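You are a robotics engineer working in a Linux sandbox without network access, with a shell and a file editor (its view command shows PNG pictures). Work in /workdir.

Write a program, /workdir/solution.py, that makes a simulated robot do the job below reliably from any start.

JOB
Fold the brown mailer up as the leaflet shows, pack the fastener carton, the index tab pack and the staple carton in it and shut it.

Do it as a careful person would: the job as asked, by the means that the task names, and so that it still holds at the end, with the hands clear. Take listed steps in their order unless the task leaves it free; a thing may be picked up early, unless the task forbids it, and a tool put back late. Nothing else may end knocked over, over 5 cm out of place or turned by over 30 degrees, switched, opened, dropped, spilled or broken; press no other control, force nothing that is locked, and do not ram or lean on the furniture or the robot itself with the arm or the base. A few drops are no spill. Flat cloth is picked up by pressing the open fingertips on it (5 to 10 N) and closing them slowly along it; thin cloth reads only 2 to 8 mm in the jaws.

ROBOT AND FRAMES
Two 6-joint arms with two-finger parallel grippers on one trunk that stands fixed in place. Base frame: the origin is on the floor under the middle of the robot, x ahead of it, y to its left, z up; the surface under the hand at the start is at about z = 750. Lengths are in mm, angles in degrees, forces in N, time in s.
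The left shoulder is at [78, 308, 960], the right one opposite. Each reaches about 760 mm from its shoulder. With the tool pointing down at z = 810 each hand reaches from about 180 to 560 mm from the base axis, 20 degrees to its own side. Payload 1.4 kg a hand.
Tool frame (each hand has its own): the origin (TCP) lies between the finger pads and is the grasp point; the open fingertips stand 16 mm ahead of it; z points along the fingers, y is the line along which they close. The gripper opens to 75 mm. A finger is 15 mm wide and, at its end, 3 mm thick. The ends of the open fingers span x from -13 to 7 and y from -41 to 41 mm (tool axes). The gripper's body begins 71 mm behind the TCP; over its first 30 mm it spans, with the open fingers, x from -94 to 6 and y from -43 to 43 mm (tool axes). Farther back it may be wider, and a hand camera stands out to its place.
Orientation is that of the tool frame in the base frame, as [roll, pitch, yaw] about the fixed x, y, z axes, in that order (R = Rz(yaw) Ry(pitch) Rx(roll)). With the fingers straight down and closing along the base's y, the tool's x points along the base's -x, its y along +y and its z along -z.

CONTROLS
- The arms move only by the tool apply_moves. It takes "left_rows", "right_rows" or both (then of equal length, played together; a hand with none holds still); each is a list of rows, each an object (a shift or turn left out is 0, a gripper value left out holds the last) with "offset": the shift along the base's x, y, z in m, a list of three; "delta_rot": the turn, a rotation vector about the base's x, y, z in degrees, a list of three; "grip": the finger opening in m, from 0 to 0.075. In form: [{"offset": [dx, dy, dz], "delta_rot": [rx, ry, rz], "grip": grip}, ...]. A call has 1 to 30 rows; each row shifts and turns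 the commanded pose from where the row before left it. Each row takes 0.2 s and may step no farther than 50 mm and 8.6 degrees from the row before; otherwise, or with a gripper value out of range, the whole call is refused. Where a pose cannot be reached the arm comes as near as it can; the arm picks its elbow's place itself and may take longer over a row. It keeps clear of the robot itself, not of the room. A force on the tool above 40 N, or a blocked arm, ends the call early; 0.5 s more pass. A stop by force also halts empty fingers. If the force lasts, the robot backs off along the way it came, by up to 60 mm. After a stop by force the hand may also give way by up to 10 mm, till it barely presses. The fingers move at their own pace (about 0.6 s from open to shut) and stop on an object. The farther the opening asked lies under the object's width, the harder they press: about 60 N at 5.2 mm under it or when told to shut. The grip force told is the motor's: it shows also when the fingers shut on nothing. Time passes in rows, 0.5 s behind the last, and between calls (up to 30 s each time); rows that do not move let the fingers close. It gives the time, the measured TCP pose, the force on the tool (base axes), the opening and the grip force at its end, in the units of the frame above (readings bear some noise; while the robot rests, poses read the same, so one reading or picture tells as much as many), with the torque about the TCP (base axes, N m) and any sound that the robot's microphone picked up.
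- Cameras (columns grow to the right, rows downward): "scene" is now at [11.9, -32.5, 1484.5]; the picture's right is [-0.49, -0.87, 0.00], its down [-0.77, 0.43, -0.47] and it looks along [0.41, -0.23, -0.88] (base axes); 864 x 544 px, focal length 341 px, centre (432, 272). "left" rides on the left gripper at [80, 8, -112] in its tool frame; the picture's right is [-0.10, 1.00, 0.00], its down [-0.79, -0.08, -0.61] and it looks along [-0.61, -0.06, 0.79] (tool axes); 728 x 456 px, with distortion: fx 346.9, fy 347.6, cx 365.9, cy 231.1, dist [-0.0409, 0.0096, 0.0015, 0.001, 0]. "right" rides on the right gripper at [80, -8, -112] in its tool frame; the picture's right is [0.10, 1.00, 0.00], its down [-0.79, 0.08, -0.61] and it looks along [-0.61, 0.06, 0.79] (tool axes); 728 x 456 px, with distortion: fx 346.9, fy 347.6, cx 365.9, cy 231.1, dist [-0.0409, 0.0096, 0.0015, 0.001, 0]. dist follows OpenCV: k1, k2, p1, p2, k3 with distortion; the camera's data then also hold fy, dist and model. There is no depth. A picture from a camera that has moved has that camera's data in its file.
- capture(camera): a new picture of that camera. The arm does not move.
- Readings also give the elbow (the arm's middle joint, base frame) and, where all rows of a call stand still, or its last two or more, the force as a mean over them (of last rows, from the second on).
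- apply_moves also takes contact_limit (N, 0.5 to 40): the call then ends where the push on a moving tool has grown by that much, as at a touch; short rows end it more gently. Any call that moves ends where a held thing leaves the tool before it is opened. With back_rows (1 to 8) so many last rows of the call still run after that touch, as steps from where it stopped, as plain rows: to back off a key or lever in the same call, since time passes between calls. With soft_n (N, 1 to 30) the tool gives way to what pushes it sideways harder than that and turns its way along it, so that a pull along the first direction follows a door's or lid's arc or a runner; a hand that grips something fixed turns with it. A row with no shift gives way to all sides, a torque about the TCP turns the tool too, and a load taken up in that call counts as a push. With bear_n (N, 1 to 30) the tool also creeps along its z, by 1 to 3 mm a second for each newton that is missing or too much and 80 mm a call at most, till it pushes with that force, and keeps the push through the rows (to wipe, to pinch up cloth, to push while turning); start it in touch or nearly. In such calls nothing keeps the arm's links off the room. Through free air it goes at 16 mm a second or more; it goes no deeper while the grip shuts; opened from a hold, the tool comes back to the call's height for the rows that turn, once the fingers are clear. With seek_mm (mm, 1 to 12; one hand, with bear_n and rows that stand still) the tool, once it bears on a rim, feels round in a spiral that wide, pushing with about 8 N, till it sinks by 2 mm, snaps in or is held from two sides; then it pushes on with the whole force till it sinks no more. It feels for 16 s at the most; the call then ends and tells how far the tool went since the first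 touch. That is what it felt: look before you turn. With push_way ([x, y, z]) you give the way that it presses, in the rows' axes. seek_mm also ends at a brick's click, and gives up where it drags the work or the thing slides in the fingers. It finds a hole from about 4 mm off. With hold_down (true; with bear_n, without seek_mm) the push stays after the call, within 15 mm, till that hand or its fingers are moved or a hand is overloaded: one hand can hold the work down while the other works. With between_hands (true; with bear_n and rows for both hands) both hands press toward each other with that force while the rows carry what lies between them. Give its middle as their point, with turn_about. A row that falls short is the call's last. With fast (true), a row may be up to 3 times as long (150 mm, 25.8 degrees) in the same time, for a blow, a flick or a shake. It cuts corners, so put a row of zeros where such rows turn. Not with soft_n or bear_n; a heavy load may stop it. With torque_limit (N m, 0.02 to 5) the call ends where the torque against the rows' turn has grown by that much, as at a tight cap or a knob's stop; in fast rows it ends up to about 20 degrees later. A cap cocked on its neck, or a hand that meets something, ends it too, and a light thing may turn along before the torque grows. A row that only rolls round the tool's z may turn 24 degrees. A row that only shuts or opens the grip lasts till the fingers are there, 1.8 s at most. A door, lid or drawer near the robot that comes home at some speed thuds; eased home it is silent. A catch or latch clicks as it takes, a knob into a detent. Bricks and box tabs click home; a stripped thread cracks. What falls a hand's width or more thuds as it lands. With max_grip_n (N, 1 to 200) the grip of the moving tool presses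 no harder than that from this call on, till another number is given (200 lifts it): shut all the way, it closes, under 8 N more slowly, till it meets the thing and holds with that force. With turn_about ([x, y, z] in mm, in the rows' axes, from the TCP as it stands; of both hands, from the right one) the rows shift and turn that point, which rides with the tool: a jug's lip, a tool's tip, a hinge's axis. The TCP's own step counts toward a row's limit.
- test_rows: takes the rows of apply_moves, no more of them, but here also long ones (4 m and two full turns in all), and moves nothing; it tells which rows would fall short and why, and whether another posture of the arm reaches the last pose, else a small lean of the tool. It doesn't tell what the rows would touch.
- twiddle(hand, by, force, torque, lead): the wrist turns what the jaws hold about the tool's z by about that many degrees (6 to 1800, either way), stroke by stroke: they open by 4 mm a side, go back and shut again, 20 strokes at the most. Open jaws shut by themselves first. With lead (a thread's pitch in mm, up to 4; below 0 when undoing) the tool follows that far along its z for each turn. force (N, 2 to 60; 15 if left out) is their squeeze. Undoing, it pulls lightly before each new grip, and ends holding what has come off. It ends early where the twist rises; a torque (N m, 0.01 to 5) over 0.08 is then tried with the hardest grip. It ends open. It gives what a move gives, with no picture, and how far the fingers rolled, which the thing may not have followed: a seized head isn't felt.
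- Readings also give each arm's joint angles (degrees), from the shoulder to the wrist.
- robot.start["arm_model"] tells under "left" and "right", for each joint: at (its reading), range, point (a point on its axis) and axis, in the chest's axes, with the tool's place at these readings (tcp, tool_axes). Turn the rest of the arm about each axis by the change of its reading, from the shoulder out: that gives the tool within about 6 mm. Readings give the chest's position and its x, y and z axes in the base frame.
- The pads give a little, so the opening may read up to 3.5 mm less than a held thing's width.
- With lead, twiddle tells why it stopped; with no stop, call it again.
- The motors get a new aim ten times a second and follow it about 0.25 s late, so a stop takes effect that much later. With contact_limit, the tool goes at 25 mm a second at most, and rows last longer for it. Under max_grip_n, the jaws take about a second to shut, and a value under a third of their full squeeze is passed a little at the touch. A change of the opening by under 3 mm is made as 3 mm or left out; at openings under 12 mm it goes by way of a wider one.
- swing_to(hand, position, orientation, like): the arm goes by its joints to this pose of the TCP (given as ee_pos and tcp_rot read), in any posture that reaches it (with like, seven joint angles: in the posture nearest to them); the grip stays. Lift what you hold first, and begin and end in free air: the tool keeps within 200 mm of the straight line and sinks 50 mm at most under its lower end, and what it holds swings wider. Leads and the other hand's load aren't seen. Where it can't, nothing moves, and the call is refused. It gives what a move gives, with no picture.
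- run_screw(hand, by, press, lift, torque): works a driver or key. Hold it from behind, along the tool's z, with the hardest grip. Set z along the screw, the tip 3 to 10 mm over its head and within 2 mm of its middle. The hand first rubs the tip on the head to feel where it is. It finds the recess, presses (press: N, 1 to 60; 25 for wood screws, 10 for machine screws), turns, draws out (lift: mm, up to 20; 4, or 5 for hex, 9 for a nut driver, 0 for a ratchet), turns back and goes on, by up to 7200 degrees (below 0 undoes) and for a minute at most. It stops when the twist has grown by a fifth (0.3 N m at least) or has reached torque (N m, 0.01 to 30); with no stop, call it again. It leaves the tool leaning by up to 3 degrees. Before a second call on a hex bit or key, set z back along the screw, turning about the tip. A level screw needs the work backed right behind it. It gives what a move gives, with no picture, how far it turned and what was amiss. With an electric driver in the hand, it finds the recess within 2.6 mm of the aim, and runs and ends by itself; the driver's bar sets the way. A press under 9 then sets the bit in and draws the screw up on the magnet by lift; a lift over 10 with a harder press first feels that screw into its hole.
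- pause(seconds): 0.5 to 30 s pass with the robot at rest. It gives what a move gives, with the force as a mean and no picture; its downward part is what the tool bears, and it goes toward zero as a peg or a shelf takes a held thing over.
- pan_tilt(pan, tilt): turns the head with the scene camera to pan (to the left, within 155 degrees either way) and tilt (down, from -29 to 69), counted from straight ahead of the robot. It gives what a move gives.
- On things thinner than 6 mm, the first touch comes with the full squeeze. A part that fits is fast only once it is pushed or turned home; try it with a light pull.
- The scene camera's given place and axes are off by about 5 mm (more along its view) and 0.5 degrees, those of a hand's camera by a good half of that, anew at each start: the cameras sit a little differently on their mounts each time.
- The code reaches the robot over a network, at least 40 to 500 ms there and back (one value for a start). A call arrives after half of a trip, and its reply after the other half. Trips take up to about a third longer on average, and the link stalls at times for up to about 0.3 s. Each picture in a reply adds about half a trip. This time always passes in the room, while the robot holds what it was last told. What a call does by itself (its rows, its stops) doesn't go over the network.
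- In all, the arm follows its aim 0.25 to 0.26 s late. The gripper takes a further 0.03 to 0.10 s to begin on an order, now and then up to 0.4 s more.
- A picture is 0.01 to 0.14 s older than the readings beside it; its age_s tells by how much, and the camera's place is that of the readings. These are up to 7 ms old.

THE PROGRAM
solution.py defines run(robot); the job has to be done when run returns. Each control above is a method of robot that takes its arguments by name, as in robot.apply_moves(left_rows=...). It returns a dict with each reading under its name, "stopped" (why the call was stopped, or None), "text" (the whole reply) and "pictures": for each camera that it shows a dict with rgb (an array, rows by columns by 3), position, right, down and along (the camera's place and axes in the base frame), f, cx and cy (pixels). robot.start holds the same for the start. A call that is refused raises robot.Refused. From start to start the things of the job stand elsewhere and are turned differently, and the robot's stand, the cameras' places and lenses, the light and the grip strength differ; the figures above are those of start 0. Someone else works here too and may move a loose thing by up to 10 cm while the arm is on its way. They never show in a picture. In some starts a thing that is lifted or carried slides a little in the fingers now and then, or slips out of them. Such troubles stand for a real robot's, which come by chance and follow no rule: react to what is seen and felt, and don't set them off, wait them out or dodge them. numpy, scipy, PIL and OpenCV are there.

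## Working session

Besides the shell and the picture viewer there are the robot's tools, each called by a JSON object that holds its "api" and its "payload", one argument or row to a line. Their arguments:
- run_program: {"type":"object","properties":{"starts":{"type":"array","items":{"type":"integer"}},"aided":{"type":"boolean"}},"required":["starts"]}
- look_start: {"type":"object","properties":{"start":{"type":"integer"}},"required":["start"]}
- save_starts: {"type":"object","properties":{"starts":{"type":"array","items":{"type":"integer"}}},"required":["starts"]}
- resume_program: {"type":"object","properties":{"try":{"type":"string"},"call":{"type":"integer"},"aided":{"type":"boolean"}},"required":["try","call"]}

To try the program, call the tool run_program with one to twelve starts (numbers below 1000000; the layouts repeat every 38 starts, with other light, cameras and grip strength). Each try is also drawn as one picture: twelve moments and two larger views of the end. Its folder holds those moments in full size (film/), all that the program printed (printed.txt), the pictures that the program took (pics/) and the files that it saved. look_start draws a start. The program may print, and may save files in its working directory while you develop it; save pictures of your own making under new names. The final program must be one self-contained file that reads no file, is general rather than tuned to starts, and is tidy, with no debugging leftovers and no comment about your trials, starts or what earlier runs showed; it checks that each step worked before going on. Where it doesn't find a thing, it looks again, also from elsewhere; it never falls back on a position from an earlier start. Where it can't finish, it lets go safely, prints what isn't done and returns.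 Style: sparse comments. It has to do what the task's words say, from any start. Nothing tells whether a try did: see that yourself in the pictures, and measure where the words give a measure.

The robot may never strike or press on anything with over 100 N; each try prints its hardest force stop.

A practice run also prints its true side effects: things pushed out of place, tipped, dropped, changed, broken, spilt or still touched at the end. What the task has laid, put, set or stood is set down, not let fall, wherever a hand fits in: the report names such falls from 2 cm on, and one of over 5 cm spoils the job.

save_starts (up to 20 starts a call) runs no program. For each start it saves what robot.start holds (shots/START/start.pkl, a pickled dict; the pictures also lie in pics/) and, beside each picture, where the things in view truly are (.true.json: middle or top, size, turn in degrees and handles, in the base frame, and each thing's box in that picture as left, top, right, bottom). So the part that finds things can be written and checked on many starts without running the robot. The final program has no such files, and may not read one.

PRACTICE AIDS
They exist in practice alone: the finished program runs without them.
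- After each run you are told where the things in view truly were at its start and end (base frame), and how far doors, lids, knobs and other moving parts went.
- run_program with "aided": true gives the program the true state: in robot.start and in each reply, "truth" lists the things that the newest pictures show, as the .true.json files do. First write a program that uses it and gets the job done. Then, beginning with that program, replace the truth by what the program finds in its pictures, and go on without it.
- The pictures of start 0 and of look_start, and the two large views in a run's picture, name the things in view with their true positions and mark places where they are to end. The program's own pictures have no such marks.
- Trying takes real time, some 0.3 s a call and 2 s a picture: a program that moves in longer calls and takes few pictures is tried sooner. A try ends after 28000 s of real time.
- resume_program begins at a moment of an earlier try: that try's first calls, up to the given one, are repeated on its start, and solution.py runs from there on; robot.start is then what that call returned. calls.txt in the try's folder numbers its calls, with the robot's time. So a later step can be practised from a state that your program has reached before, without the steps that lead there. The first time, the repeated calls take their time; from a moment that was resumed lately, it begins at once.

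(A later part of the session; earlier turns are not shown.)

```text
truly, parts that move: brown mailer left outer wall turns from 90 (shut) to 0 (open) degrees: -0 at the start, -1.3 to 90.7 on the way, 89.7 at the end; brown mailer left back ear turns from 90 (shut) to 0 (open) degrees: 0 at the start, -0.2 to 161.2 on the way, 89.5 at the end; brown mailer left wall top turns from 90 (shut) to 0 (open) degrees: 0 at the start, -0.1 to 90.3 on the way, 80.2 at the end; brown mailer back wall turns from 90 (shut) to 0 (open) degrees: -0 at the start, -0 to 92.4 on the way, 91.1 at the end; brown mailer left inner wall turns from 90 (shut) to 0 (open) degrees: 0 at the start, 0 to 111.8 on the way, 99.1 at the end; brown mailer left front ear turns from 90 (shut) to 0 (open) degrees: -0 at the start, -57.3 to 157.7 on the way, 89.6 at the end; brown mailer left lid wing turns from 90 (shut) to 0 (open) degrees: 0 at the start, 0 to 162.5 on the way, 96.3 at the end; brown mailer front wall turns from 90 (shut) to 0 (open) degrees: 0 at the start, -0.2 to 154.7 on the way, 89.3 at the end

start 95: the program ran to its end; ended at 1111 s after 565 calls; force stops 0; side effects: none; picture: runs/069_start95/film.png
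truly, at the start (base frame, mm): brown mailer middle [448.0, -173.0, 751.0], turned -96.0 degrees; fastener carton middle [390.0, 190.0, 766.0], turned -93.0 degrees; brown mailer inside top [452.0, -173.0, 753.0], turned -96.0 degrees; index tab pack middle [475.0, 190.0, 766.0], turned -90.0 degrees; staple carton middle [560.0, 190.0, 766.0], turned -87.0 degrees; brown mailer front wall middle [357.0, -162.0, 751.0], turned to 0.0 degrees (shut 90.0, open 0.0); brown mailer left front ear middle [371.0, -48.0, 751.0], turned to -0.0 degrees (shut 90.0, open 0.0); brown mailer left outer wall middle [462.0, -45.0, 751.0], turned to -0.0 degrees (shut 90.0, open 0.0); brown mailer right front ear middle [345.0, -277.0, 751.0], turned to -0.0 degrees (shut 90.0, open 0.0); brown mailer left wall top middle [466.0, -8.0, 751.0], turned to 0.0 degrees (shut 90.0, open 0.0); brown mailer left inner wall middle [471.0, 29.0, 751.0], turned to 0.0 degrees (shut 90.0, open 0.0); brown mailer right outer wall middle [434.0, -300.0, 751.0], turned to -0.0 degrees (shut 90.0, open 0.0); brown mailer back wall middle [539.0, -183.0, 751.0], turned to -0.0 degrees (shut 90.0, open 0.0); brown mailer left back ear middle [551.0, -68.0, 751.0], turned to 0.0 degrees (shut 90.0, open 0.0); brown mailer right wall top middle [429.0, -337.0, 751.0], turned to 0.0 degrees (shut 90.0, open 0.0); brown mailer right back ear middle [525.0, -298.0, 751.0], turned to 0.0 degrees (shut 90.0, open 0.0)
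truly, at the end (base frame, mm): brown mailer middle [403.0, -109.0, 751.0], turned -81.0 degrees; index tab pack middle [407.0, -109.0, 778.0], turned -80.0 degrees; staple carton middle [407.0, -114.0, 794.0], turned -80.0 degrees; brown mailer right front ear middle [385.0, -203.0, 785.0], turned to 89.5 degrees (shut 90.0, open 0.0); brown mailer right wall top middle [417.0, -199.0, 821.0], turned to 84.0 degrees (shut 90.0, open 0.0); brown mailer right outer wall middle [417.0, -202.0, 786.0], turned to 89.6 degrees (shut 90.0, open 0.0); brown mailer right inner wall middle [416.0, -195.0, 787.0], turned to 95.4 degrees (shut 90.0, open 0.0); brown mailer right lid wing middle [416.0, -187.0, 793.0], turned to 97.6 degrees (shut 90.0, open 0.0); brown mailer right back ear middle [448.0, -194.0, 784.0], turned to 89.5 degrees (shut 90.0, open 0.0); brown mailer front wall middle [346.0, -118.0, 786.0], turned to 89.3 degrees (shut 90.0, open 0.0); cleaning drawer middle [414.0, -600.0, 637.0], slid to 0.0 (shut 0.0, open 270.0); brown mailer tuck flap middle [349.0, -118.0, 785.0], turned to 88.4 degrees (shut 90.0, open 0.0); goods board middle [475.0, 190.0, 754.0], turned -90.0 degrees; brown mailer lid middle [404.0, -109.0, 818.0], turned to 91.3 degrees (shut 90.0, open 0.0); stationery drawer middle [414.0, 200.0, 637.0], slid to 0.0 (shut 0.0, open 270.0); brown mailer back wall middle [459.0, -101.0, 786.0], turned to 91.1 degrees (shut 90.0, open 0.0)
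truly, parts that move: brown mailer front wall turns from 90 (shut) to 0 (open) degrees: 0 at the start, 0 to 155.3 on the way, 89.3 at the end; brown mailer left front ear turns from 90 (shut) to 0 (open) degrees: -0 at the start, -59.1 to 156.1 on the way, 89.5 at the end; brown mailer left outer wall turns from 90 (shut) to 0 (open) degrees: -0 at the start, -0.6 to 90.6 on the way, 89.6 at the end; brown mailer right front ear turns from 90 (shut) to 0 (open) degrees: -0 at the start, -54.5 to 161.9 on the way, 89.5 at the end; brown mailer left wall top turns from 90 (shut) to 0 (open) degrees: 0 at the start, 0 to 90.8 on the way, 85.1 at the end; brown mailer left inner wall turns from 90 (shut) to 0 (open) degrees: 0 at the start, 0 to 106.4 on the way, 94.3 at the end; brown mailer right outer wall turns from 90 (shut) to 0 (open) degrees: -0 at the start, -0 to 90.5 on the way, 89.6 at the end; brown mailer back wall turns from 90 (shut) to 0 (open) degrees: -0 at the start, -0 to 92.4 on the way, 91.1 at the end

start 96: the program ran to its end; ended at 1148 s after 547 calls; force stops 0; side effects: none; picture: runs/069_start96/film.png
truly, at the start (base frame, mm): brown mailer middle [400.0, -264.0, 751.0], turned -89.0 degrees; fastener carton middle [358.0, 103.0, 766.0], turned -94.0 degrees; brown mailer inside top [404.0, -264.0, 753.0], turned -89.0 degrees; index tab pack middle [443.0, 102.0, 766.0], turned -90.0 degrees; staple carton middle [528.0, 101.0, 766.0], turned -87.0 degrees; brown mailer front wall middle [309.0, -265.0, 751.0], turned to 0.0 degrees (shut 90.0, open 0.0); brown mailer left front ear middle [307.0, -150.0, 751.0], turned to -0.0 degrees (shut 90.0, open 0.0); brown mailer left outer wall middle [398.0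, -136.0, 751.0], turned to -0.0 degrees (shut 90.0, open 0.0); brown mailer right front ear middle [312.0, -381.0, 751.0], turned to -0.0 degrees (shut 90.0, open 0.0); brown mailer left wall top middle [397.0, -98.0, 751.0], turned to 0.0 degrees (shut 90.0, open 0.0); brown mailer right outer wall middle [403.0, -392.0, 751.0], turned to -0.0 degrees (shut 90.0, open 0.0); brown mailer back wall middle [492.0, -262.0, 751.0], turned to -0.0 degrees (shut 90.0, open 0.0); brown mailer left back ear middle [489.0, -146.0, 751.0], turned to 0.0 degrees (shut 90.0, open 0.0); brown mailer left inner wall middle [396.0, -61.0, 751.0], turned to 0.0 degrees (shut 90.0, open 0.0); brown mailer right wall top middle [404.0, -429.0, 751.0], turned to 0.0 degrees (shut 90.0, open 0.0); brown mailer right back ear middle [493.0, -377.0, 751.0], turned to 0.0 degrees (shut 90.0, open 0.0)
truly, at the end (base frame, mm): brown mailer middle [418.0, -104.0, 751.0], turned -82.0 degrees; index tab pack middle [420.0, -108.0, 778.0], turned -81.0 degrees; staple carton middle [416.0, -108.0, 794.0], turned -81.0 degrees; brown mailer right front ear middle [398.0, -198.0, 785.0], turned to 89.5 degrees (shut 90.0, open 0.0); brown mailer right wall top middle [430.0, -193.0, 821.0], turned to 84.5 degrees (shut 90.0, open 0.0); brown mailer right outer wall middle [431.0, -197.0, 786.0], turned to 89.6 degrees (shut 90.0, open 0.0); brown mailer right inner wall middle [430.0, -190.0, 787.0], turned to 94.9 degrees (shut 90.0, open 0.0); brown mailer right lid wing middle [430.0, -182.0, 793.0], turned to 96.6 degrees (shut 90.0, open 0.0); brown mailer right back ear middle [461.0, -189.0, 784.0], turned to 89.5 degrees (shut 90.0, open 0.0); brown mailer front wall middle [360.0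, -112.0, 786.0], turned to 89.3 degrees (shut 90.0, open 0.0); brown mailer tuck flap middle [363.0, -112.0, 785.0], turned to 88.4 degrees (shut 90.0, open 0.0); brown mailer lid middle [418.0, -104.0, 818.0], turned to 91.3 degrees (shut 90.0, open 0.0); cleaning drawer middle [363.0, -700.0, 637.0], slid to 0.0 (shut 0.0, open 270.0); brown mailer back wall middle [474.0, -96.0, 786.0], turned to 91.1 degrees (shut 90.0, open 0.0); goods board middle [443.0, 102.0, 754.0], turned -90.0 degrees
truly, parts that move: brown mailer front wall turns from 90 (shut) to 0 (open) degrees: 0 at the start, -0.2 to 155 on the way, 89.3 at the end; brown mailer left front ear turns from 90 (shut) to 0 (open) degrees: -0 at the start, -58.2 to 159 on the way, 89.6 at the end; brown mailer left outer wall turns from 90 (shut) to 0 (open) degrees: -0 at the start, -1.2 to 90.4 on the way, 89.6 at the end; brown mailer right front ear turns from 90 (shut) to 0 (open) degrees: -0 at the start, -53.4 to 160.5 on the way, 89.5 at the end; brown mailer left wall top turns from 90 (shut) to 0 (open) degrees: 0 at the start, 0 to 98 on the way, 85.1 at the end; brown mailer right outer wall turns from 90 (shut) to 0 (open) degrees: -0 at the start, -0 to 90.4 on the way, 89.6 at the end; brown mailer back wall turns from 90 (shut) to 0 (open) degrees: -0 at the start, -0 to 92.4 on the way, 91.1 at the end; brown mailer left back ear turns from 90 (shut) to 0 (open) degrees: 0 at the start, -0.5 to 159.9 on the way, 89.5 at the end

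start 97: the program ran to its end; ended at 1114 s after 551 calls; force stops 0; side effects: none; picture: runs/069_start97/film.png
truly, at the start (base frame, mm): brown mailer middle [420.0, -163.0, 751.0], turned -122.0 degrees; fastener carton middle [390.0, 240.0, 766.0], turned -93.0 degrees; index tab pack middle [475.0, 240.0, 766.0], turned -90.0 degrees; staple carton middle [560.0, 240.0, 766.0], turned -87.0 degrees; brown mailer front wall middle [342.0, -114.0, 751.0], turned to 0.0 degrees (shut 90.0, open 0.0); brown mailer left front ear middle [404.0, -17.0, 751.0], turned to -0.0 degrees (shut 90.0, open 0.0); brown mailer right front ear middle [282.0, -213.0, 751.0], turned to -0.0 degrees (shut 90.0, open 0.0); brown mailer left outer wall middle [488.0, -54.0, 751.0], turned to -0.0 degrees (shut 90.0, open 0.0); brown mailer right outer wall middle [352.0, -271.0, 751.0], turned to -0.0 degrees (shut 90.0, open 0.0); brown mailer left wall top middle [508.0, -22.0, 751.0], turned to 0.0 degrees (shut 90.0, open 0.0); brown mailer right wall top middle [332.0, -303.0, 751.0], turned to 0.0 degrees (shut 90.0, open 0.0); brown mailer left inner wall middle [528.0, 9.0, 751.0], turned to 0.0 degrees (shut 90.0, open 0.0); brown mailer back wall middle [498.0, -212.0, 751.0], turned to -0.0 degrees (shut 90.0, open 0.0); brown mailer right inner wall middle [312.0, -335.0, 751.0], turned to 0.0 degrees (shut 90.0, open 0.0); brown mailer left back ear middle [558.0, -113.0, 751.0], turned to 0.0 degrees (shut 90.0, open 0.0); brown mailer right back ear middle [435.0, -309.0, 751.0], turned to 0.0 degrees (shut 90.0, open 0.0)
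truly, at the end (base frame, mm): brown mailer middle [403.0, -107.0, 751.0], turned -83.0 degrees; fastener carton middle [408.0, -110.0, 761.0], turned -83.0 degrees; index tab pack middle [406.0, -115.0, 778.0], turned -83.0 degrees; staple carton middle [407.0, -109.0, 794.0], turned -82.0 degrees; brown mailer right front ear middle [382.0, -201.0, 785.0], turned to 89.5 degrees (shut 90.0, open 0.0); brown mailer right wall top middle [414.0, -197.0, 821.0], turned to 86.9 degrees (shut 90.0, open 0.0); brown mailer right outer wall middle [414.0, -200.0, 786.0], turned to 89.6 degrees (shut 90.0, open 0.0); brown mailer right inner wall middle [413.0, -193.0, 787.0], turned to 92.5 degrees (shut 90.0, open 0.0); brown mailer right lid wing middle [414.0, -185.0, 793.0], turned to 97.6 degrees (shut 90.0, open 0.0); brown mailer right back ear middle [445.0, -193.0, 784.0], turned to 89.5 degrees (shut 90.0, open 0.0); goods board middle [475.0, 240.0, 754.0], turned -90.0 degrees; cleaning drawer middle [413.0, -550.0, 637.0], slid to 0.0 (shut 0.0, open 270.0); brown mailer front wall middle [345.0, -114.0, 786.0], turned to 89.3 degrees (shut 90.0, open 0.0); brown mailer tuck flap middle [348.0, -114.0, 785.0], turned to 88.4 degrees (shut 90.0, open 0.0); brown mailer lid middle [403.0, -107.0, 818.0], turned to 91.3 degrees (shut 90.0, open 0.0); stationery drawer middle [414.0, 250.0, 637.0], slid to 0.0 (shut 0.0, open 270.0)
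truly, parts that move: brown mailer front wall turns from 90 (shut) to 0 (open) degrees: 0 at the start, -0.1 to 155 on the way, 89.3 at the end; brown mailer left front ear turns from 90 (shut) to 0 (open) degrees: -0 at the start, -58.2 to 158.5 on the way, 89.6 at the end; brown mailer right front ear turns from 90 (shut) to 0 (open) degrees: -0 at the start, -51.9 to 160.9 on the way, 89.5 at the end; brown mailer left outer wall turns from 90 (shut) to 0 (open) degrees: -0 at the start, -1.8 to 90.4 on the way, 89.6 at the end; brown mailer right outer wall turns from 90 (shut) to 0 (open) degrees: -0 at the start, -0 to 90.4 on the way, 89.6 at the end; brown mailer left wall top turns from 90 (shut) to 0 (open) degrees: 0 at the start, 0 to 98.5 on the way, 84.6 at the end; brown mailer right wall top turns from 90 (shut) to 0 (open) degrees: 0 at the start, -0.1 to 98.2 on the way, 86.9 at the end; brown mailer left inner wall turns from 90 (shut) to 0 (open) degrees: 0 at the start, 0 to 108.7 on the way, 94.7 at the end

start 98: the program ran to its end; ended at 1005 s after 515 calls; force stops 0; side effects: none; picture: runs/069_start98/film.png
truly, at the start (base frame, mm): brown mailer middle [388.0, -265.0, 751.0], turned -48.0 degrees; fastener carton middle [337.0, 100.0, 766.0], turned -93.0 degrees; brown mailer inside top [391.0, -263.0, 753.0], turned -48.0 degrees; index tab pack middle [422.0, 100.0, 766.0], turned -90.0 degrees; staple carton middle [507.0, 101.0, 766.0], turned -86.0 degrees; brown mailer left outer wall middle [302.0, -170.0, 751.0], turned to -0.0 degrees (shut 90.0, open 0.0); brown mailer left wall top middle [277.0, -142.0, 751.0], turned to 0.0 degrees (shut 90.0, open 0.0); brown mailer left inner wall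 middle [252.0, -114.0, 751.0], turned to 0.0 degrees (shut 90.0, open 0.0); brown mailer left front ear middle [243.0, -240.0, 751.0], turned to -0.0 degrees (shut 90.0, open 0.0); brown mailer left back ear middle [378.0, -119.0, 751.0], turned to 0.0 degrees (shut 90.0, open 0.0); brown mailer front wall middle [320.0, -327.0, 751.0], turned to 0.0 degrees (shut 90.0, open 0.0); brown mailer back wall middle [456.0, -204.0, 751.0], turned to -0.0 degrees (shut 90.0, open 0.0); brown mailer left lid wing middle [452.0, -63.0, 751.0], turned to 0.0 degrees (shut 90.0, open 0.0); brown mailer lid middle [524.0, -144.0, 751.0], turned to 0.0 degrees (shut 90.0, open 0.0); brown mailer right front ear middle [398.0, -412.0, 751.0], turned to -0.0 degrees (shut 90.0, open 0.0); brown mailer right outer wall middle [473.0, -361.0, 751.0], turned to -0.0 degrees (shut 90.0, open 0.0)
truly, at the end (base frame, mm): brown mailer middle [413.0, -107.0, 751.0], turned -81.0 degrees; index tab pack middle [417.0, -106.0, 778.0], turned -80.0 degrees; staple carton middle [417.0, -105.0, 794.0], turned -79.0 degrees; brown mailer right front ear middle [395.0, -201.0, 785.0], turned to 89.5 degrees (shut 90.0, open 0.0); brown mailer right wall top middle [427.0, -196.0, 821.0], turned to 82.1 degrees (shut 90.0, open 0.0); brown mailer right outer wall middle [428.0, -199.0, 786.0], turned to 89.7 degrees (shut 90.0, open 0.0); brown mailer right inner wall middle [427.0, -192.0, 787.0], turned to 97.3 degrees (shut 90.0, open 0.0); brown mailer right lid wing middle [427.0, -184.0, 793.0], turned to 97.8 degrees (shut 90.0, open 0.0); brown mailer right back ear middle [458.0, -191.0, 784.0], turned to 89.5 degrees (shut 90.0, open 0.0); brown mailer front wall middle [356.0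, -116.0, 786.0], turned to 89.3 degrees (shut 90.0, open 0.0); brown mailer tuck flap middle [359.0, -116.0, 785.0], turned to 88.4 degrees (shut 90.0, open 0.0); brown mailer lid middle [413.0, -107.0, 818.0], turned to 91.3 degrees (shut 90.0, open 0.0); cleaning drawer middle [363.0, -700.0, 637.0], slid to 0.0 (shut 0.0, open 270.0); goods board middle [422.0, 100.0, 754.0], turned -90.0 degrees; brown mailer back wall middle [469.0, -98.0, 786.0], turned to 91.1 degrees (shut 90.0, open 0.0)
truly, parts that move: brown mailer left outer wall turns from 90 (shut) to 0 (open) degrees: -0 at the start, -1.3 to 90.5 on the way, 89.6 at the end; brown mailer left wall top turns from 90 (shut) to 0 (open) degrees: 0 at the start, 0 to 98.1 on the way, 84.2 at the end; brown mailer left inner wall turns from 90 (shut) to 0 (open) degrees: 0 at the start, 0 to 109.4 on the way, 95.2 at the end; brown mailer left front ear turns from 90 (shut) to 0 (open) degrees: -0 at the start, -58.1 to 159.9 on the way, 89.8 at the end; brown mailer left back ear turns from 90 (shut) to 0 (open) degrees: 0 at the start, 0 to 164.8 on the way, 89.5 at the end; brown mailer front wall turns from 90 (shut) to 0 (open) degrees: 0 at the start, 0 to 155 on the way, 89.3 at the end; brown mailer back wall turns from 90 (shut) to 0 (open) degrees: -0 at the start, -0 to 92.4 on the way, 91.1 at the end; brown mailer left lid wing turns from 90 (shut) to 0 (open) degrees: 0 at the start, 0 to 163.7 on the way, 95.9 at the end

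start 99: the program ran to its end; ended at 1153 s after 579 calls; force stops 0; side effects: none; picture: runs/069_start99/film.png
truly, at the start (base frame, mm): brown mailer middle [453.0, -165.0, 751.0], turned -87.0 degrees; fastener carton middle [395.0, 196.0, 766.0], turned -95.0 degrees; brown mailer inside top [457.0, -164.0, 753.0], turned -87.0 degrees; index tab pack middle [480.0, 194.0, 766.0], turned -91.0 degrees; staple carton middle [565.0, 192.0, 766.0], turned -88.0 degrees; brown mailer front wall middle [362.0, -170.0, 751.0], turned to 0.0 degrees (shut 90.0, open 0.0); brown mailer left front ear middle [356.0, -54.0, 751.0], turned to -0.0 degrees (shut 90.0, open 0.0); brown mailer left outer wall middle [446.0, -37.0, 751.0], turned to -0.0 degrees (shut 90.0, open 0.0); brown mailer left wall top middle [444.0, 1.0, 751.0], turned to 0.0 degrees (shut 90.0, open 0.0); brown mailer right front ear middle [369.0, -285.0, 751.0], turned to -0.0 degrees (shut 90.0, open 0.0); brown mailer left inner wall middle [442.0, 38.0, 751.0], turned to 0.0 degrees (shut 90.0, open 0.0); brown mailer right outer wall middle [460.0, -292.0, 751.0], turned to -0.0 degrees (shut 90.0, open 0.0); brown mailer left back ear middle [537.0, -44.0, 751.0], turned to 0.0 degrees (shut 90.0, open 0.0); brown mailer back wall middle [545.0, -159.0, 751.0], turned to -0.0 degrees (shut 90.0, open 0.0); brown mailer right wall top middle [462.0, -330.0, 751.0], turned to 0.0 degrees (shut 90.0, open 0.0); brown mailer right back ear middle [550.0, -275.0, 751.0], turned to 0.0 degrees (shut 90.0, open 0.0)
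truly, at the end (base frame, mm): brown mailer middle [407.0, -108.0, 751.0], turned -83.0 degrees; index tab pack middle [413.0, -107.0, 778.0], turned -82.0 degrees; staple carton middle [414.0, -112.0, 794.0], turned -82.0 degrees; brown mailer right front ear middle [386.0, -201.0, 785.0], turned to 89.5 degrees (shut 90.0, open 0.0); brown mailer right wall top middle [418.0, -197.0, 821.0], turned to 82.4 degrees (shut 90.0, open 0.0); brown mailer right outer wall middle [419.0, -200.0, 786.0], turned to 89.6 degrees (shut 90.0, open 0.0); brown mailer right inner wall middle [418.0, -193.0, 787.0], turned to 96.9 degrees (shut 90.0, open 0.0); brown mailer right lid wing middle [418.0, -186.0, 793.0], turned to 97.3 degrees (shut 90.0, open 0.0); brown mailer right back ear middle [449.0, -193.0, 784.0], turned to 89.5 degrees (shut 90.0, open 0.0); cleaning drawer middle [413.0, -600.0, 637.0], slid to 0.0 (shut 0.0, open 270.0); brown mailer front wall middle [350.0, -115.0, 786.0], turned to 89.3 degrees (shut 90.0, open 0.0); goods board middle [480.0, 194.0, 754.0], turned -91.0 degrees; brown mailer tuck flap middle [353.0, -114.0, 785.0], turned to 88.4 degrees (shut 90.0, open 0.0); brown mailer lid middle [407.0, -108.0, 818.0], turned to 91.3 degrees (shut 90.0, open 0.0); stationery drawer middle [414.0, 200.0, 637.0], slid to 0.0 (shut 0.0, open 270.0); brown mailer back wall middle [464.0, -100.0, 786.0], turned to 91.1 degrees (shut 90.0, open 0.0)
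truly, parts that move: brown mailer front wall turns from 90 (shut) to 0 (open) degrees: 0 at the start, 0 to 155.1 on the way, 89.3 at the end; brown mailer left front ear turns from 90 (shut) to 0 (open) degrees: -0 at the start, -58.6 to 158.3 on the way, 89.8 at the end; brown mailer left outer wall turns from 90 (shut) to 0 (open) degrees: -0 at the start, -1.8 to 90.4 on the way, 89.6 at the end; brown mailer left wall top turns from 90 (shut) to 0 (open) degrees: 0 at the start, -0.5 to 97.8 on the way, 84 at the end; brown mailer right front ear turns from 90 (shut) to 0 (open) degrees: -0 at the start, -53.2 to 162.1 on the way, 89.5 at the end; brown mailer left inner wall turns from 90 (shut) to 0 (open) degrees: 0 at the start, -0.4 to 109 on the way, 95.4 at the end; brown mailer right outer wall turns from 90 (shut) to 0 (open) degrees: -0 at the start, -0.1 to 90.5 on the way, 89.6 at the end; brown mailer left back ear turns from 90 (shut) to 0 (open) degrees: 0 at the start, -0.1 to 163.6 on the way, 89.5 at the end

start 100: the program ran to its end; ended at 1009 s after 549 calls; force stops 0; side effects: none; picture: runs/069_start100/film.png
truly, at the start (base frame, mm): brown mailer middle [407.0, -216.0, 751.0], turned -95.0 degrees; fastener carton middle [370.0, 152.0, 766.0], turned -93.0 degrees; brown mailer inside top [411.0, -217.0, 753.0], turned -95.0 degrees; index tab pack middle [455.0, 152.0, 766.0], turned -90.0 degrees; staple carton middle [540.0, 153.0, 766.0], turned -86.0 degrees; brown mailer front wall middle [315.0, -208.0, 751.0], turned to 0.0 degrees (shut 90.0, open 0.0); brown mailer left front ear middle [327.0, -93.0, 751.0], turned to -0.0 degrees (shut 90.0, open 0.0); brown mailer right front ear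 middle [306.0, -323.0, 751.0], turned to -0.0 degrees (shut 90.0, open 0.0); brown mailer left outer wall middle [418.0, -89.0, 751.0], turned to -0.0 degrees (shut 90.0, open 0.0); brown mailer left wall top middle [421.0, -51.0, 751.0], turned to 0.0 degrees (shut 90.0, open 0.0); brown mailer right outer wall middle [395.0, -344.0, 751.0], turned to -0.0 degrees (shut 90.0, open 0.0); brown mailer back wall middle [498.0, -224.0, 751.0], turned to -0.0 degrees (shut 90.0, open 0.0); brown mailer left inner wall middle [425.0, -14.0, 751.0], turned to 0.0 degrees (shut 90.0, open 0.0); brown mailer right wall top middle [392.0, -381.0, 751.0], turned to 0.0 degrees (shut 90.0, open 0.0); brown mailer left back ear middle [507.0, -109.0, 751.0], turned to 0.0 degrees (shut 90.0, open 0.0); brown mailer right back ear middle [487.0, -339.0, 751.0], turned to 0.0 degrees (shut 90.0, open 0.0)
truly, at the end (base frame, mm): brown mailer middle [411.0, -104.0, 751.0], turned -83.0 degrees; fastener carton middle [416.0, -105.0, 761.0], turned -82.0 degrees; index tab pack middle [414.0, -111.0, 778.0], turned -82.0 degrees; staple carton middle [417.0, -110.0, 794.0], turned -82.0 degrees; brown mailer right front ear middle [391.0, -197.0, 785.0], turned to 89.5 degrees (shut 90.0, open 0.0); brown mailer right wall top middle [423.0, -193.0, 821.0], turned to 84.1 degrees (shut 90.0, open 0.0); brown mailer right outer wall middle [423.0, -197.0, 786.0], turned to 89.6 degrees (shut 90.0, open 0.0); brown mailer right inner wall middle [423.0, -189.0, 787.0], turned to 95.3 degrees (shut 90.0, open 0.0); brown mailer right lid wing middle [423.0, -182.0, 793.0], turned to 96.8 degrees (shut 90.0, open 0.0); brown mailer right back ear middle [454.0, -189.0, 784.0],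 turned to 89.5 degrees (shut 90.0, open 0.0); brown mailer front wall middle [354.0, -111.0, 786.0], turned to 89.3 degrees (shut 90.0, open 0.0); brown mailer tuck flap middle [357.0, -111.0, 785.0], turned to 88.4 degrees (shut 90.0, open 0.0); brown mailer lid middle [412.0, -104.0, 818.0], turned to 91.3 degrees (shut 90.0, open 0.0); cleaning drawer middle [413.0, -650.0, 637.0], slid to 0.0 (shut 0.0, open 270.0); goods board middle [455.0, 152.0, 754.0], turned -90.0 degrees; brown mailer back wall middle [468.0, -96.0, 786.0], turned to 91.1 degrees (shut 90.0, open 0.0)
truly, parts that move: brown mailer front wall turns from 90 (shut) to 0 (open) degrees: 0 at the start, 0 to 154.9 on the way, 89.3 at the end; brown mailer left front ear turns from 90 (shut) to 0 (open) degrees: -0 at the start, -57.8 to 157.1 on the way, 89.5 at the end; brown mailer right front ear turns from 90 (shut) to 0 (open) degrees: -0 at the start, -52.4 to 160.4 on the way, 89.5 at the end; brown mailer left outer wall turns from 90 (shut) to 0 (open) degrees: -0 at the start, -1.2 to 90.4 on the way, 89.7 at the end; brown mailer left wall top turns from 90 (shut) to 0 (open) degrees: 0 at the start, 0 to 90 on the way, 82 at the end; brown mailer right outer wall turns from 90 (shut) to 0 (open) degrees: -0 at the start, -0 to 90.4 on the way, 89.6 at the end; brown mailer back wall turns from 90 (shut) to 0 (open) degrees: -0 at the start, -0 to 92.4 on the way, 91.1 at the end; brown mailer left inner wall turns from 90 (shut) to 0 (open) degrees: 0 at the start, 0 to 109.5 on the way, 97.4 at the end

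start 101: the program ran to its end; ended at 1201 s after 557 calls; force stops 0; side effects: none; picture: runs/069_start101/film.png
truly, at the start (base frame, mm): brown mailer middle [360.0, -171.0, 751.0], turned -106.0 degrees; fastener carton middle [313.0, 197.0, 766.0], turned -93.0 degrees; brown mailer inside top [364.0, -172.0, 753.0], turned -106.0 degrees; index tab pack middle [398.0, 197.0, 766.0], turned -90.0 degrees; staple carton middle [483.0, 197.0, 766.0], turned -87.0 degrees; goods board middle [398.0, 197.0, 754.0], turned -90.0 degrees; brown mailer front wall middle [272.0, -146.0, 751.0], turned to 0.0 degrees (shut 90.0, open 0.0); brown mailer left front ear middle [305.0, -35.0, 751.0], turned to -0.0 degrees (shut 90.0, open 0.0); brown mailer left outer wall middle [395.0, -48.0, 751.0], turned to -0.0 degrees (shut 90.0, open 0.0); brown mailer left wall top middle [406.0, -12.0, 751.0], turned to 0.0 degrees (shut 90.0, open 0.0); brown mailer right front ear middle [241.0, -257.0, 751.0], turned to -0.0 degrees (shut 90.0, open 0.0); brown mailer back wall middle [448.0, -196.0, 751.0], turned to -0.0 degrees (shut 90.0, open 0.0); brown mailer left back ear middle [479.0, -85.0, 751.0], turned to 0.0 degrees (shut 90.0, open 0.0); brown mailer left inner wall middle [416.0, 24.0, 751.0], turned to 0.0 degrees (shut 90.0, open 0.0); brown mailer right outer wall middle [324.0, -294.0, 751.0], turned to -0.0 degrees (shut 90.0, open 0.0); brown mailer right wall top middle [314.0, -330.0, 751.0], turned to 0.0 degrees (shut 90.0, open 0.0)
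truly, at the end (base frame, mm): brown mailer middle [398.0, -104.0, 751.0], turned -80.0 degrees; fastener carton middle [401.0, -105.0, 761.0], turned -79.0 degrees; index tab pack middle [397.0, -109.0, 778.0], turned -80.0 degrees; staple carton middle [402.0, -112.0, 794.0], turned -79.0 degrees; brown mailer right front ear middle [382.0, -198.0, 785.0], turned to 89.5 degrees (shut 90.0, open 0.0); brown mailer right wall top middle [414.0, -192.0, 821.0], turned to 83.1 degrees (shut 90.0, open 0.0); brown mailer right outer wall middle [414.0, -196.0, 786.0], turned to 89.6 degrees (shut 90.0, open 0.0); brown mailer right inner wall middle [413.0, -189.0, 787.0], turned to 96.3 degrees (shut 90.0, open 0.0); brown mailer right lid wing middle [413.0, -180.0, 793.0], turned to 99.3 degrees (shut 90.0, open 0.0); goods board middle [398.0, 197.0, 754.0], turned -90.0 degrees; brown mailer right back ear middle [444.0, -187.0, 784.0], turned to 89.5 degrees (shut 90.0, open 0.0); cleaning drawer middle [363.0, -600.0, 637.0], slid to 0.0 (shut 0.0, open 270.0); brown mailer front wall middle [341.0, -114.0, 786.0], turned to 89.3 degrees (shut 90.0, open 0.0); brown mailer tuck flap middle [344.0, -113.0, 785.0], turned to 88.4 degrees (shut 90.0, open 0.0); brown mailer lid middle [398.0, -104.0, 818.0], turned to 91.3 degrees (shut 90.0, open 0.0); stationery drawer middle [364.0, 200.0, 637.0], slid to 0.0 (shut 0.0, open 270.0)
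truly, parts that move: brown mailer front wall turns from 90 (shut) to 0 (open) degrees: 0 at the start, 0 to 154.6 on the way, 89.3 at the end; brown mailer left front ear turns from 90 (shut) to 0 (open) degrees: -0 at the start, -56.9 to 162.5 on the way, 89.5 at the end; brown mailer left outer wall turns from 90 (shut) to 0 (open) degrees: -0 at the start, -1.4 to 90.5 on the way, 89.6 at the end; brown mailer left wall top turns from 90 (shut) to 0 (open) degrees: 0 at the start, 0 to 98.4 on the way, 84.4 at the end; brown mailer right front ear turns from 90 (shut) to 0 (open) degrees: -0 at the start, -50.8 to 161.8 on the way, 89.5 at the end; brown mailer back wall turns from 90 (shut) to 0 (open) degrees: -0 at the start, -0 to 92.3 on the way, 91.1 at the end; brown mailer left back ear turns from 90 (shut) to 0 (open) degrees: 0 at the start, -0.9 to 161.6 on the way, 89.5 at the end; brown mailer left inner wall turns from 90 (shut) to 0 (open) degrees: 0 at the start, 0 to 109.2 on the way, 95 at the end

start 102: the program ran to its end; ended at 1003 s after 550 calls; force stops 0; side effects: none; picture: runs/069_start102/film.png
truly, at the start (base frame, mm): brown mailer middle [420.0, -169.0, 751.0], turned -104.0 degrees; fastener carton middle [327.0, 245.0, 766.0], turned -91.0 degrees; brown mailer inside top [424.0, -170.0, 753.0], turned -104.0 degrees; index tab pack middle [412.0, 248.0, 766.0], turned -88.0 degrees; staple carton middle [497.0, 251.0, 766.0], turned -85.0 degrees; brown mailer left front ear middle [361.0, -35.0, 751.0], turned to -0.0 degrees (shut 90.0, open 0.0); brown mailer front wall middle [331.0, -146.0, 751.0], turned to 0.0 degrees (shut 90.0, open 0.0); goods board middle [412.0, 248.0, 754.0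], turned -88.0 degrees; brown mailer left outer wall middle [452.0, -45.0, 751.0], turned to -0.0 degrees (shut 90.0, open 0.0); brown mailer left wall top middle [462.0, -9.0, 751.0], turned to 0.0 degrees (shut 90.0, open 0.0); brown mailer right front ear middle [304.0, -259.0, 751.0], turned to -0.0 degrees (shut 90.0, open 0.0); brown mailer left inner wall middle [471.0, 27.0, 751.0], turned to 0.0 degrees (shut 90.0, open 0.0); brown mailer left back ear middle [537.0, -80.0, 751.0], turned to 0.0 degrees (shut 90.0, open 0.0); brown mailer back wall middle [509.0, -192.0, 751.0], turned to -0.0 degrees (shut 90.0, open 0.0); brown mailer right outer wall middle [388.0, -293.0, 751.0], turned to -0.0 degrees (shut 90.0, open 0.0); stationery drawer middle [364.0, 250.0, 637.0], slid to 0.0 (shut 0.0, open 270.0)
truly, at the end (base frame, mm): brown mailer middle [399.0, -119.0, 751.0], turned -84.0 degrees; index tab pack middle [405.0, -125.0, 778.0], turned -84.0 degrees; staple carton middle [401.0, -123.0, 794.0], turned -82.0 degrees; goods board middle [412.0, 248.0, 754.0], turned -88.0 degrees; brown mailer right front ear middle [377.0, -212.0, 785.0], turned to 89.5 degrees (shut 90.0, open 0.0); brown mailer right wall top middle [409.0, -208.0, 821.0], turned to 83.5 degrees (shut 90.0, open 0.0); brown mailer right outer wall middle [410.0, -212.0, 786.0], turned to 89.6 degrees (shut 90.0, open 0.0); brown mailer right inner wall middle [409.0, -205.0, 787.0], turned to 95.9 degrees (shut 90.0, open 0.0); brown mailer right lid wing middle [409.0, -197.0, 793.0], turned to 98.1 degrees (shut 90.0, open 0.0); cleaning drawer middle [363.0, -550.0, 637.0], slid to 0.0 (shut 0.0, open 270.0); brown mailer right back ear middle [440.0, -205.0, 784.0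], turned to 89.5 degrees (shut 90.0, open 0.0); stationery drawer middle [364.0, 250.0, 637.0], slid to 0.0 (shut 0.0, open 270.0); brown mailer front wall middle [342.0, -125.0, 786.0], turned to 89.3 degrees (shut 90.0, open 0.0); brown mailer tuck flap middle [345.0, -125.0, 785.0], turned to 88.4 degrees (shut 90.0, open 0.0); brown mailer lid middle [400.0, -119.0, 818.0], turned to 91.3 degrees (shut 90.0, open 0.0); brown mailer back wall middle [456.0, -113.0, 786.0], turned to 91.1 degrees (shut 90.0, open 0.0)
truly, parts that move: brown mailer left front ear turns from 90 (shut) to 0 (open) degrees: -0 at the start, -57.6 to 160 on the way, 89.8 at the end; brown mailer front wall turns from 90 (shut) to 0 (open) degrees: 0 at the start, 0 to 154.8 on the way, 89.3 at the end; brown mailer left outer wall turns from 90 (shut) to 0 (open) degrees: -0 at the start, -1.1 to 90.5 on the way, 89.6 at the end; brown mailer left wall top turns from 90 (shut) to 0 (open) degrees: 0 at the start, 0 to 93.9 on the way, 82.9 at the end; brown mailer right front ear turns from 90 (shut) to 0 (open) degrees: -0 at the start, -51.8 to 162.7 on the way, 89.5 at the end; brown mailer left inner wall turns from 90 (shut) to 0 (open) degrees: 0 at the start, 0 to 110.8 on the way, 96.4 at the end; brown mailer left back ear turns from 90 (shut) to 0 (open) degrees: 0 at the start, -0.3 to 163.8 on the way, 89.5 at the end; brown mailer back wall turns from 90 (shut) to 0 (open) degrees: -0 at the start, -0 to 92.4 on the way, 91.1 at the end

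start 103: the program ran to its end; ended at 609 s after 297 calls; force stops 0; side effects: none; picture: runs/069_start103/film.png
truly, at the start (base frame, mm): brown mailer middle [421.0, -265.0, 751.0], turned -50.0 degrees; fastener carton middle [340.0, 90.0, 766.0], turned -93.0 degrees; brown mailer inside top [424.0, -263.0, 753.0], turned -50.0 degrees; index tab pack middle [425.0, 90.0, 766.0], turned -90.0 degrees; staple carton middle [510.0, 90.0, 766.0], turned -87.0 degrees; brown mailer left outer wall middle [339.0, -167.0, 751.0], turned to -0.0 degrees (shut 90.0, open 0.0); brown mailer left wall top middle [315.0, -138.0, 751.0], turned to 0.0 degrees (shut 90.0, open 0.0); brown mailer left front ear middle [278.0, -235.0, 751.0], turned to -0.0 degrees (shut 90.0, open 0.0); brown mailer left inner wall middle [291.0, -110.0, 751.0], turned to 0.0 degrees (shut 90.0, open 0.0); brown mailer left back ear middle [416.0, -119.0, 751.0], turned to 0.0 degrees (shut 90.0, open 0.0); brown mailer front wall middle [351.0, -324.0, 751.0], turned to 0.0 degrees (shut 90.0, open 0.0); brown mailer back wall middle [492.0, -206.0, 751.0], turned to -0.0 degrees (shut 90.0, open 0.0); brown mailer left lid wing middle [492.0, -66.0, 751.0], turned to 0.0 degrees (shut 90.0, open 0.0); brown mailer lid middle [561.0, -148.0, 751.0], turned to 0.0 degrees (shut 90.0, open 0.0); brown mailer right outer wall middle [504.0, -363.0, 751.0], turned to -0.0 degrees (shut 90.0, open 0.0); brown mailer right front ear middle [426.0, -412.0, 751.0], turned to -0.0 degrees (shut 90.0, open 0.0)
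truly, at the end (base frame, mm): brown mailer middle [342.0, -342.0, 787.0], turned -92.0 degrees; fastener carton middle [340.0, 90.0, 766.0], turned -93.0 degrees; index tab pack middle [425.0, 90.0, 766.0], turned -90.0 degrees; staple carton middle [510.0, 90.0, 766.0], turned -87.0 degrees; brown mailer right front ear middle [332.0, -435.0, 837.0], turned to 81.0 degrees (shut 90.0, open 0.0); brown mailer front wall middle [315.0, -341.0, 851.0], turned to 84.2 degrees (shut 90.0, open 0.0); brown mailer right outer wall middle [337.0, -470.0, 788.0], turned to 0.5 degrees (shut 90.0, open 0.0); brown mailer right wall top middle [336.0, -508.0, 788.0], turned to -0.0 degrees (shut 90.0, open 0.0); brown mailer right inner wall middle [335.0, -545.0, 788.0], turned to 0.0 degrees (shut 90.0, open 0.0); brown mailer right back ear middle [417.0, -435.0, 778.0], turned to 88.8 degrees (shut 90.0, open 0.0); brown mailer left front ear middle [339.0, -251.0, 836.0], turned to 88.9 degrees (shut 90.0, open 0.0); brown mailer left inner wall middle [391.0, -238.0, 846.0], turned to 53.9 degrees (shut 90.0, open 0.0); brown mailer back wall middle [422.0, -345.0, 752.0], turned to 38.1 degrees (shut 90.0, open 0.0); brown mailer left outer wall middle [362.0, -227.0, 808.0], turned to 50.6 degrees (shut 90.0, open 0.0); brown mailer left wall top middle [381.0, -206.0, 831.0], turned to 49.8 degrees (shut 90.0, open 0.0); brown mailer left back ear middle [423.0, -254.0, 777.0], turned to 88.6 degrees (shut 90.0, open 0.0)
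truly, parts that move: brown mailer left outer wall turns from 90 (shut) to 0 (open) degrees: -0 at the start, -0.7 to 90.6 on the way, 50.6 at the end; brown mailer left wall top turns from 90 (shut) to 0 (open) degrees: 0 at the start, 0 to 91 on the way, 49.8 at the end; brown mailer left front ear turns from 90 (shut) to 0 (open) degrees: -0 at the start, -56.8 to 160.5 on the way, 88.9 at the end; brown mailer left inner wall turns from 90 (shut) to 0 (open) degrees: 0 at the start, 0 to 97.2 on the way, 53.9 at the end; brown mailer left back ear turns from 90 (shut) to 0 (open) degrees: 0 at the start, 0 to 164.1 on the way, 88.6 at the end; brown mailer front wall turns from 90 (shut) to 0 (open) degrees: 0 at the start, 0 to 154.6 on the way, 84.2 at the end; brown mailer back wall turns from 90 (shut) to 0 (open) degrees: -0 at the start, -0 to 90.5 on the way, 38.1 at the end; brown mailer left lid wing turns from 90 (shut) to 0 (open) degrees: 0 at the start, 0 to 0.1 on the way, 0.1 at the end
```

```bash
cd /workdir; for d in runs/069_start*; do grep -E "^Trouble|^TB|^Not done|FORCE" $d/out.txt | cut -c1-170 | sed "s/^/${d: -3} /" | head -8; done; a=$(grep "checkpoint s6" runs/069_start103/out.txt | awk '{print $6}'); dev/g 069 103 $a 300 | sed -E 's/ (rfe|rbe)=[0-9.]+//g' | cut -c1-200
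```

```text
100    !! 94 FORCE left 26 [-1.5  3.1 25.8] crease:387 crease_front_wall:457
100    !! 95 FORCE left 25 [-2.2  3.9 24.7] rise:240 crease:390
100    !! 96 FORCE left 26 [-1.8  3.5 25.9] park:69 crease:391
101    !! 91 FORCE left 26 [-4.4  4.3 24.8] over:246 peel:414
101    !! 94 FORCE left 25 [-3.3  4.8 24.7] peel:419 crease_front_wall:450
101    !! 95 FORCE left 26 [-3.9  5.6 25.2] peel:419 crease_front_wall:450
101    !! 97 FORCE left 26 [ 0.   7.3 24.5] peel:421 crease_front_wall:450
101    !! 103 FORCE left 26 [-3.8  4.9 25.6] crease_front_wall:451 attempt:987
101    !! 107 FORCE left 26 [-2.8  3.9 25.4] crease:385 crease_front_wall:457
101    !! 108 FORCE left 25 [-2.   3.9 24.7] crease:387 crease_front_wall:457
101    !! 109 FORCE left 25 [-2.1  2.6 24.9] rise:240 crease:390
102    !! 95 FORCE left 25 [-0.1  0.3 25.1] crease:384 crease_front_wall:457
102    !! 96 FORCE left 25 [-0.6  1.3 25.1] crease:385 crease_front_wall:457
102    !! 97 FORCE left 26 [ 0.   2.1 25.8] crease:387 crease_front_wall:457
102    !! 98 FORCE left 26 [-0.8  3.4 25.9] rise:240 crease:390
102    !! 99 FORCE left 26 [-0.5  0.9 25.5] park:69 crease:391
103    !! 71 FORCE left 25 [-1.4  2.9 25. ] crease_front_wall:454 attempt:987
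103    !! 72 FORCE left 25 [-2.5  3.6 24.9] crease:384 crease_front_wall:457
103    !! 73 FORCE left 25 [-1.5  3.  24.8] crease:385 crease_front_wall:457
103    !! 74 FORCE left 25 [-2.   4.  24.7] crease:387 crease_front_wall:457
103    !! 75 FORCE left 25 [-2.1  4.1 25. ] rise:240 crease:390
103 TB roll_side:634 < fold_left_side:665 < wrapped:70
103 Trouble with the back wall and the left side: the tabs of the left wall do not click home.
103 Trouble with the back wall and the left side: the mailer does not look as it should.
t85    !! 93 FORCE left 25 [ 0.1  0.9 25. ] crease:385 crease_front_wall:457
t85    !! 94 FORCE left 25 [ 0.4  1.8 25.4] crease:387 crease_front_wall:457
t85    !! 95 FORCE left 26 [-0.2  1.6 25.5] rise:240 crease:390
t89    !! 88 FORCE left 25 [-1.2  2.8 25.3] crease:384 crease_front_wall:457
t89    !! 90 FORCE left 26 [-1.   2.3 25.5] crease:387 crease_front_wall:457
t94    !! 89 FORCE left 25 [ 1.1  1.4 25. ] crease:385 crease_front_wall:457
t94    !! 92 FORCE left 26 [-0.9  0.4 25.6] park:69 crease:391
t95    !! 96 FORCE left 25 [-0.2  0.3 25.3] crease:384 crease_front_wall:457
t95    !! 97 FORCE left 25 [-0.3  0.6 25. ] crease:385 crease_front_wall:457
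t95    !! 98 FORCE left 26 [ 1.1  1.2 26.4] crease:387 crease_front_wall:457
t95    !! 99 FORCE left 26 [-0.1  0.8 25.6] rise:240 crease:390
t95    !! 100 FORCE left 27 [ 0.3  1.2 26.5] park:69 crease:391
t96    !! 93 FORCE left 25 [-0.8  2.  25.3] crease:387 crease_front_wall:457
t96    !! 95 FORCE left 25 [-0.7  1.6 25.1] park:69 crease:391
t97    !! 101 FORCE left 26 [-0.9  2.3 25.5] crease:384 crease_front_wall:457
t97    !! 103 FORCE left 25 [-0.4  2.7 25.3] crease:387 crease_front_wall:457
t97    !! 104 FORCE left 25 [-1.1  2.3 25.3] rise:240 crease:390
t98    !! 70 FORCE left 26 [-0.9  1.7 25.9] crease:384 crease_front_wall:457
t98    !! 71 FORCE left 25 [-0.6  0.7 25.3] crease:385 crease_front_wall:457
t98    !! 72 FORCE left 26 [-1.2  2.6 25.8] crease:387 crease_front_wall:457
t98    !! 73 FORCE left 26 [-1.6  2.4 26.1] rise:240 crease:390
t98    !! 74 FORCE left 26 [-0.7  2.  26.1] park:69 crease:391
t99    !! 85 FORCE left 25 [-2.9  3.4 24.7] peel:419 crease_front_wall:450
t99    !! 97 FORCE left 25 [-1.8  2.3 24.9] crease:385 crease_front_wall:457
t99    !! 98 FORCE left 27 [-1.7  2.8 26.5] crease:387 crease_front_wall:457
t99    !! 99 FORCE left 26 [-1.8  2.9 25.4] rise:240 crease:390
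t99    !! 100 FORCE left 25 [-0.3  1.8 25.2] park:69 crease:391
#200 432s located [ 384.1 -230. ] -92.3 back=11.3 front=89.6 right back ear=95.1 0.68: M=376,-235,751 -93 t0 F=92.4 B=11.6 lfe=95.3 lbe=97.1 L[-51. -57.7 40.9]o2
#201 432s located [ 384.2 -230.1] -92.2 back=11.3 front=89.6 0.69: M=376,-235,751 -93 t0 F=92.4 B=11.6 lfe=95.3 lbe=97.1 L[-50.7 -57.6 40.9]o2
#202 432s located [ 384.1 -230.1] -92.2 back=11.2 right back ear=95.2 0.69: M=376,-235,751 -93 t0 F=92.4 B=11.6 lfe=95.3 lbe=97.1 L[-50.8 -57.6 40.9]o2
#207 443s pinched right back ear: M=376,-235,751 -93 t0 F=92.4 B=11.6 lfe=95.3 L[-50.8 -57.7 40.9]o2 R[87.7 76.9 25.4]o2
#214 464s located [ 381.7 -231.8] -93.8 back=30.2 right back ear=91.9 0.60: M=374,-236,751 -94 t0 F=92.4 B=31.6 lfe=95.3 lbe=97.1 L[-50.8 -58.5 40.8]o2
#220 475s pinched right back ear: M=374,-236,752 -94 t0 F=92.4 B=31.5 lfe=95.3 lbe=97.1 L[-51.2 -57.6 40.9]o2 R[89.4 72.5 43.2]o2
#227 495s located [ 381.5 -231.9] -93.9 back=38.6 right back ear=92.8 0.62: M=374,-236,751 -94 t0 F=92.4 B=39.9 lfe=95.3 lbe=97.1 L[-51.1 -57.5 40.8]o2
#233 506s pinched right back ear: M=374,-236,752 -94 t0 F=92.4 B=34.7 lfe=95.3 lbe=97.1 L[-51. -57.3 40.8]o2 R[88.4 76.2 50.2]o2
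#234 508s front 93.0: M=374,-236,751 -94 t0 F=92.4 B=55.8 lfe=95.3 lbe=97.1 L[-51. -57.3 40.8]o2 R[89.8 59.4 52.4]o2
#235 510s front 87.0: M=374,-236,751 -94 t0 F=86.5 B=55.9 lfe=95.3 lbe=97.1 L[-52.1 -59.6 42. ]o2 R[89.9 59.4 52.4]o2
#236 512s front 89.7: M=374,-236,751 -94 t0 B=55.9 lfe=95.3 lbe=97.1 L[-50.7 -58.9 41.1]o2 R[90. 59.4 52.4]o2
#237 514s front 88.6: M=374,-236,751 -94 t0 F=88.3 B=55.9 lfe=95.3 lbe=97.1 L[-51.9 -58.7 42.2]o2 R[90. 59.3 52.4]o2
#244 528s located [ 397.6 -231.4] -93.6 back=91.1 front=85.6 left outer=0.7 0.62: M=390,-238,752 -94 t0 F=87.9 lbe=97.1 R[91.6 27. 42.8]o2
#244 528s back 91.5: M=390,-238,752 -94 t0 F=87.9 lbe=97.1 R[92. 30.4 42.8]o2
#246 529s located [ 404.3 -231.7] -94.2 back=87.9 front=85.0 left outer=0.8 0.63: M=397,-238,752 -95 t0 F=87.9 B=87.1 lbe=97.1 R[92.8 39.1 45.2]o2
#246 529s back 87.5: M=397,-238,752 -95 t0 F=87.9 B=87.1 lbe=97.1 R[92.6 33.4 45.2]o2
#250 538s tilted: M=397,-238,758 -95 t4 B=86.9 ro=4.1 L[-255.6 -2. 12.5]o0 R[95.1 34.4 45.7]o2
#252 542s wedged: M=398,-238,751 -95 t0 B=86.8 lo=5.4 lt=2.7 li=2.4 L[-230.2 1.5 1.2]o0 R[92.6 33.4 45. ]o2
#254 542s located [ 405.7 -231.6] -94.5 back=87.7 front=85.2 left outer=7.7 0.62: M=398,-238,751 -95 t0 B=86.8 lo=5.2 lt=2.7 li=2.4 L[-230.2 1.5 0.9]o0 R[92.6 33.3 45. ]o2
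#254 542s back 87.5: M=398,-238,751 -95 t0 B=86.8 lo=5.2 lt=2.7 li=2.4 L[-229.5 -0.3 0.9]o0 R[93.2 33.4 45. ]o2
#257 551s upright: M=397,-238,751 -95 t0 B=86.8 lfe=95.3 lt=6.3 li=5.6 L[-87.7 1.9 115.3]o0 R[93.2 33.1 45.1]o2
#260 555s rolling -0.4 -4.3: M=393,-241,751 -92 t0 lfe=95.3 lbe=97.0 lo=80.5 lt=87.2 li=11.8 L[-84. 1.8 63.4]o62 R[93.5 32.6 45.1]o2
#262 556s rolling 0.1 1.3: M=393,-240,751 -92 t0 lfe=95.3 lbe=100.6 lo=79.9 li=13.2 L[-85.2 0.8 59.9]o56 R[93.5 32.5 45.1]o2
#267 560s rolling 2.5 12.4: M=393,-240,753 -93 t2 lfe=95.3 lbe=116.2 lo=87.3 li=13.7 L[-76.4 4.9 60.8]o46 R[93.3 32.4 45. ]o2
#268 563s deep: M=393,-240,754 -93 t2 lfe=100.6 lbe=117.0 lt=55.6 li=61.0 L[-74.1 6.5 57.1]o39 R[93.6 32.3 44.9]o2
#271 567s squeezed: M=395,-240,751 -94 t0 lfe=91.7 lt=73.8 li=97.2 L[-84.1 8.1 36.8]o14 R[94.3 31.9 45.1]o2
#274 572s squeezed: M=395,-240,751 -94 t0 lt=75.3 li=94.8 L[-84.2 8.5 36.5]o14 R[94. 31.7 45.1]o2
#277 578s squeezed: M=395,-239,751 -94 t0 lt=75.3 li=94.8 L[-84.3 9.1 36.8]o14 R[93.8 31.6 45.1]o2
#280 582s squeezed: M=395,-239,751 -94 t0 lt=75.0 li=95.2 L[-84. 9. 36.9]o14 R[93.8 31.6 45.1]o2
#282 584s trouble: M=395,-239,751 -94 t0 lo=87.6 lt=71.7 li=76.6 L[-82.6 9.4 37. ]o40 R[93.8 31.6 45.1]o2
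#291 604s located [ 388.8 -318. ] -90.4 base=3.4 back=103.1 0.23: M=342,-342,787 -92 t38 F=84.2 B=38.1 lo=50.6 lt=49.8 li=53.9 
#292 604s trouble: M=342,-342,787 -92 t38 F=84.2 B=38.1 lo=50.6 lt=49.8 li=53.9 
#293 604s located [ 390.1 -318.9] -90.1 base=0.8 back=100.8 0.24: M=342,-342,787 -92 t38 F=84.2 B=38.1 lo=50.6 lt=49.8 li=53.9 
#294 604s trouble: M=342,-342,787 -92 t38 F=84.2 B=38.1 lo=50.6 lt=49.8 li=53.9 
#295 604s located [ 385.7 -317.7] -90.6 base=6.6 back=105.5 0.26: M=342,-342,787 -92 t38 F=84.2 B=38.1 lo=50.6 lt=49.8 li=53.9 
#296 604s located [ 382.8 -315.9] -91.2 base=9.5 back=107.7 front=83.7 0.24: M=342,-342,787 -92 t38 F=84.2 B=38.1 lo=50.6 lt=49.8 li=53.9 
#297 604s trouble: M=342,-342,787 -92 t38 F=84.2 B=38.1 lo=50.6 lt=49.8 li=53.9 
```

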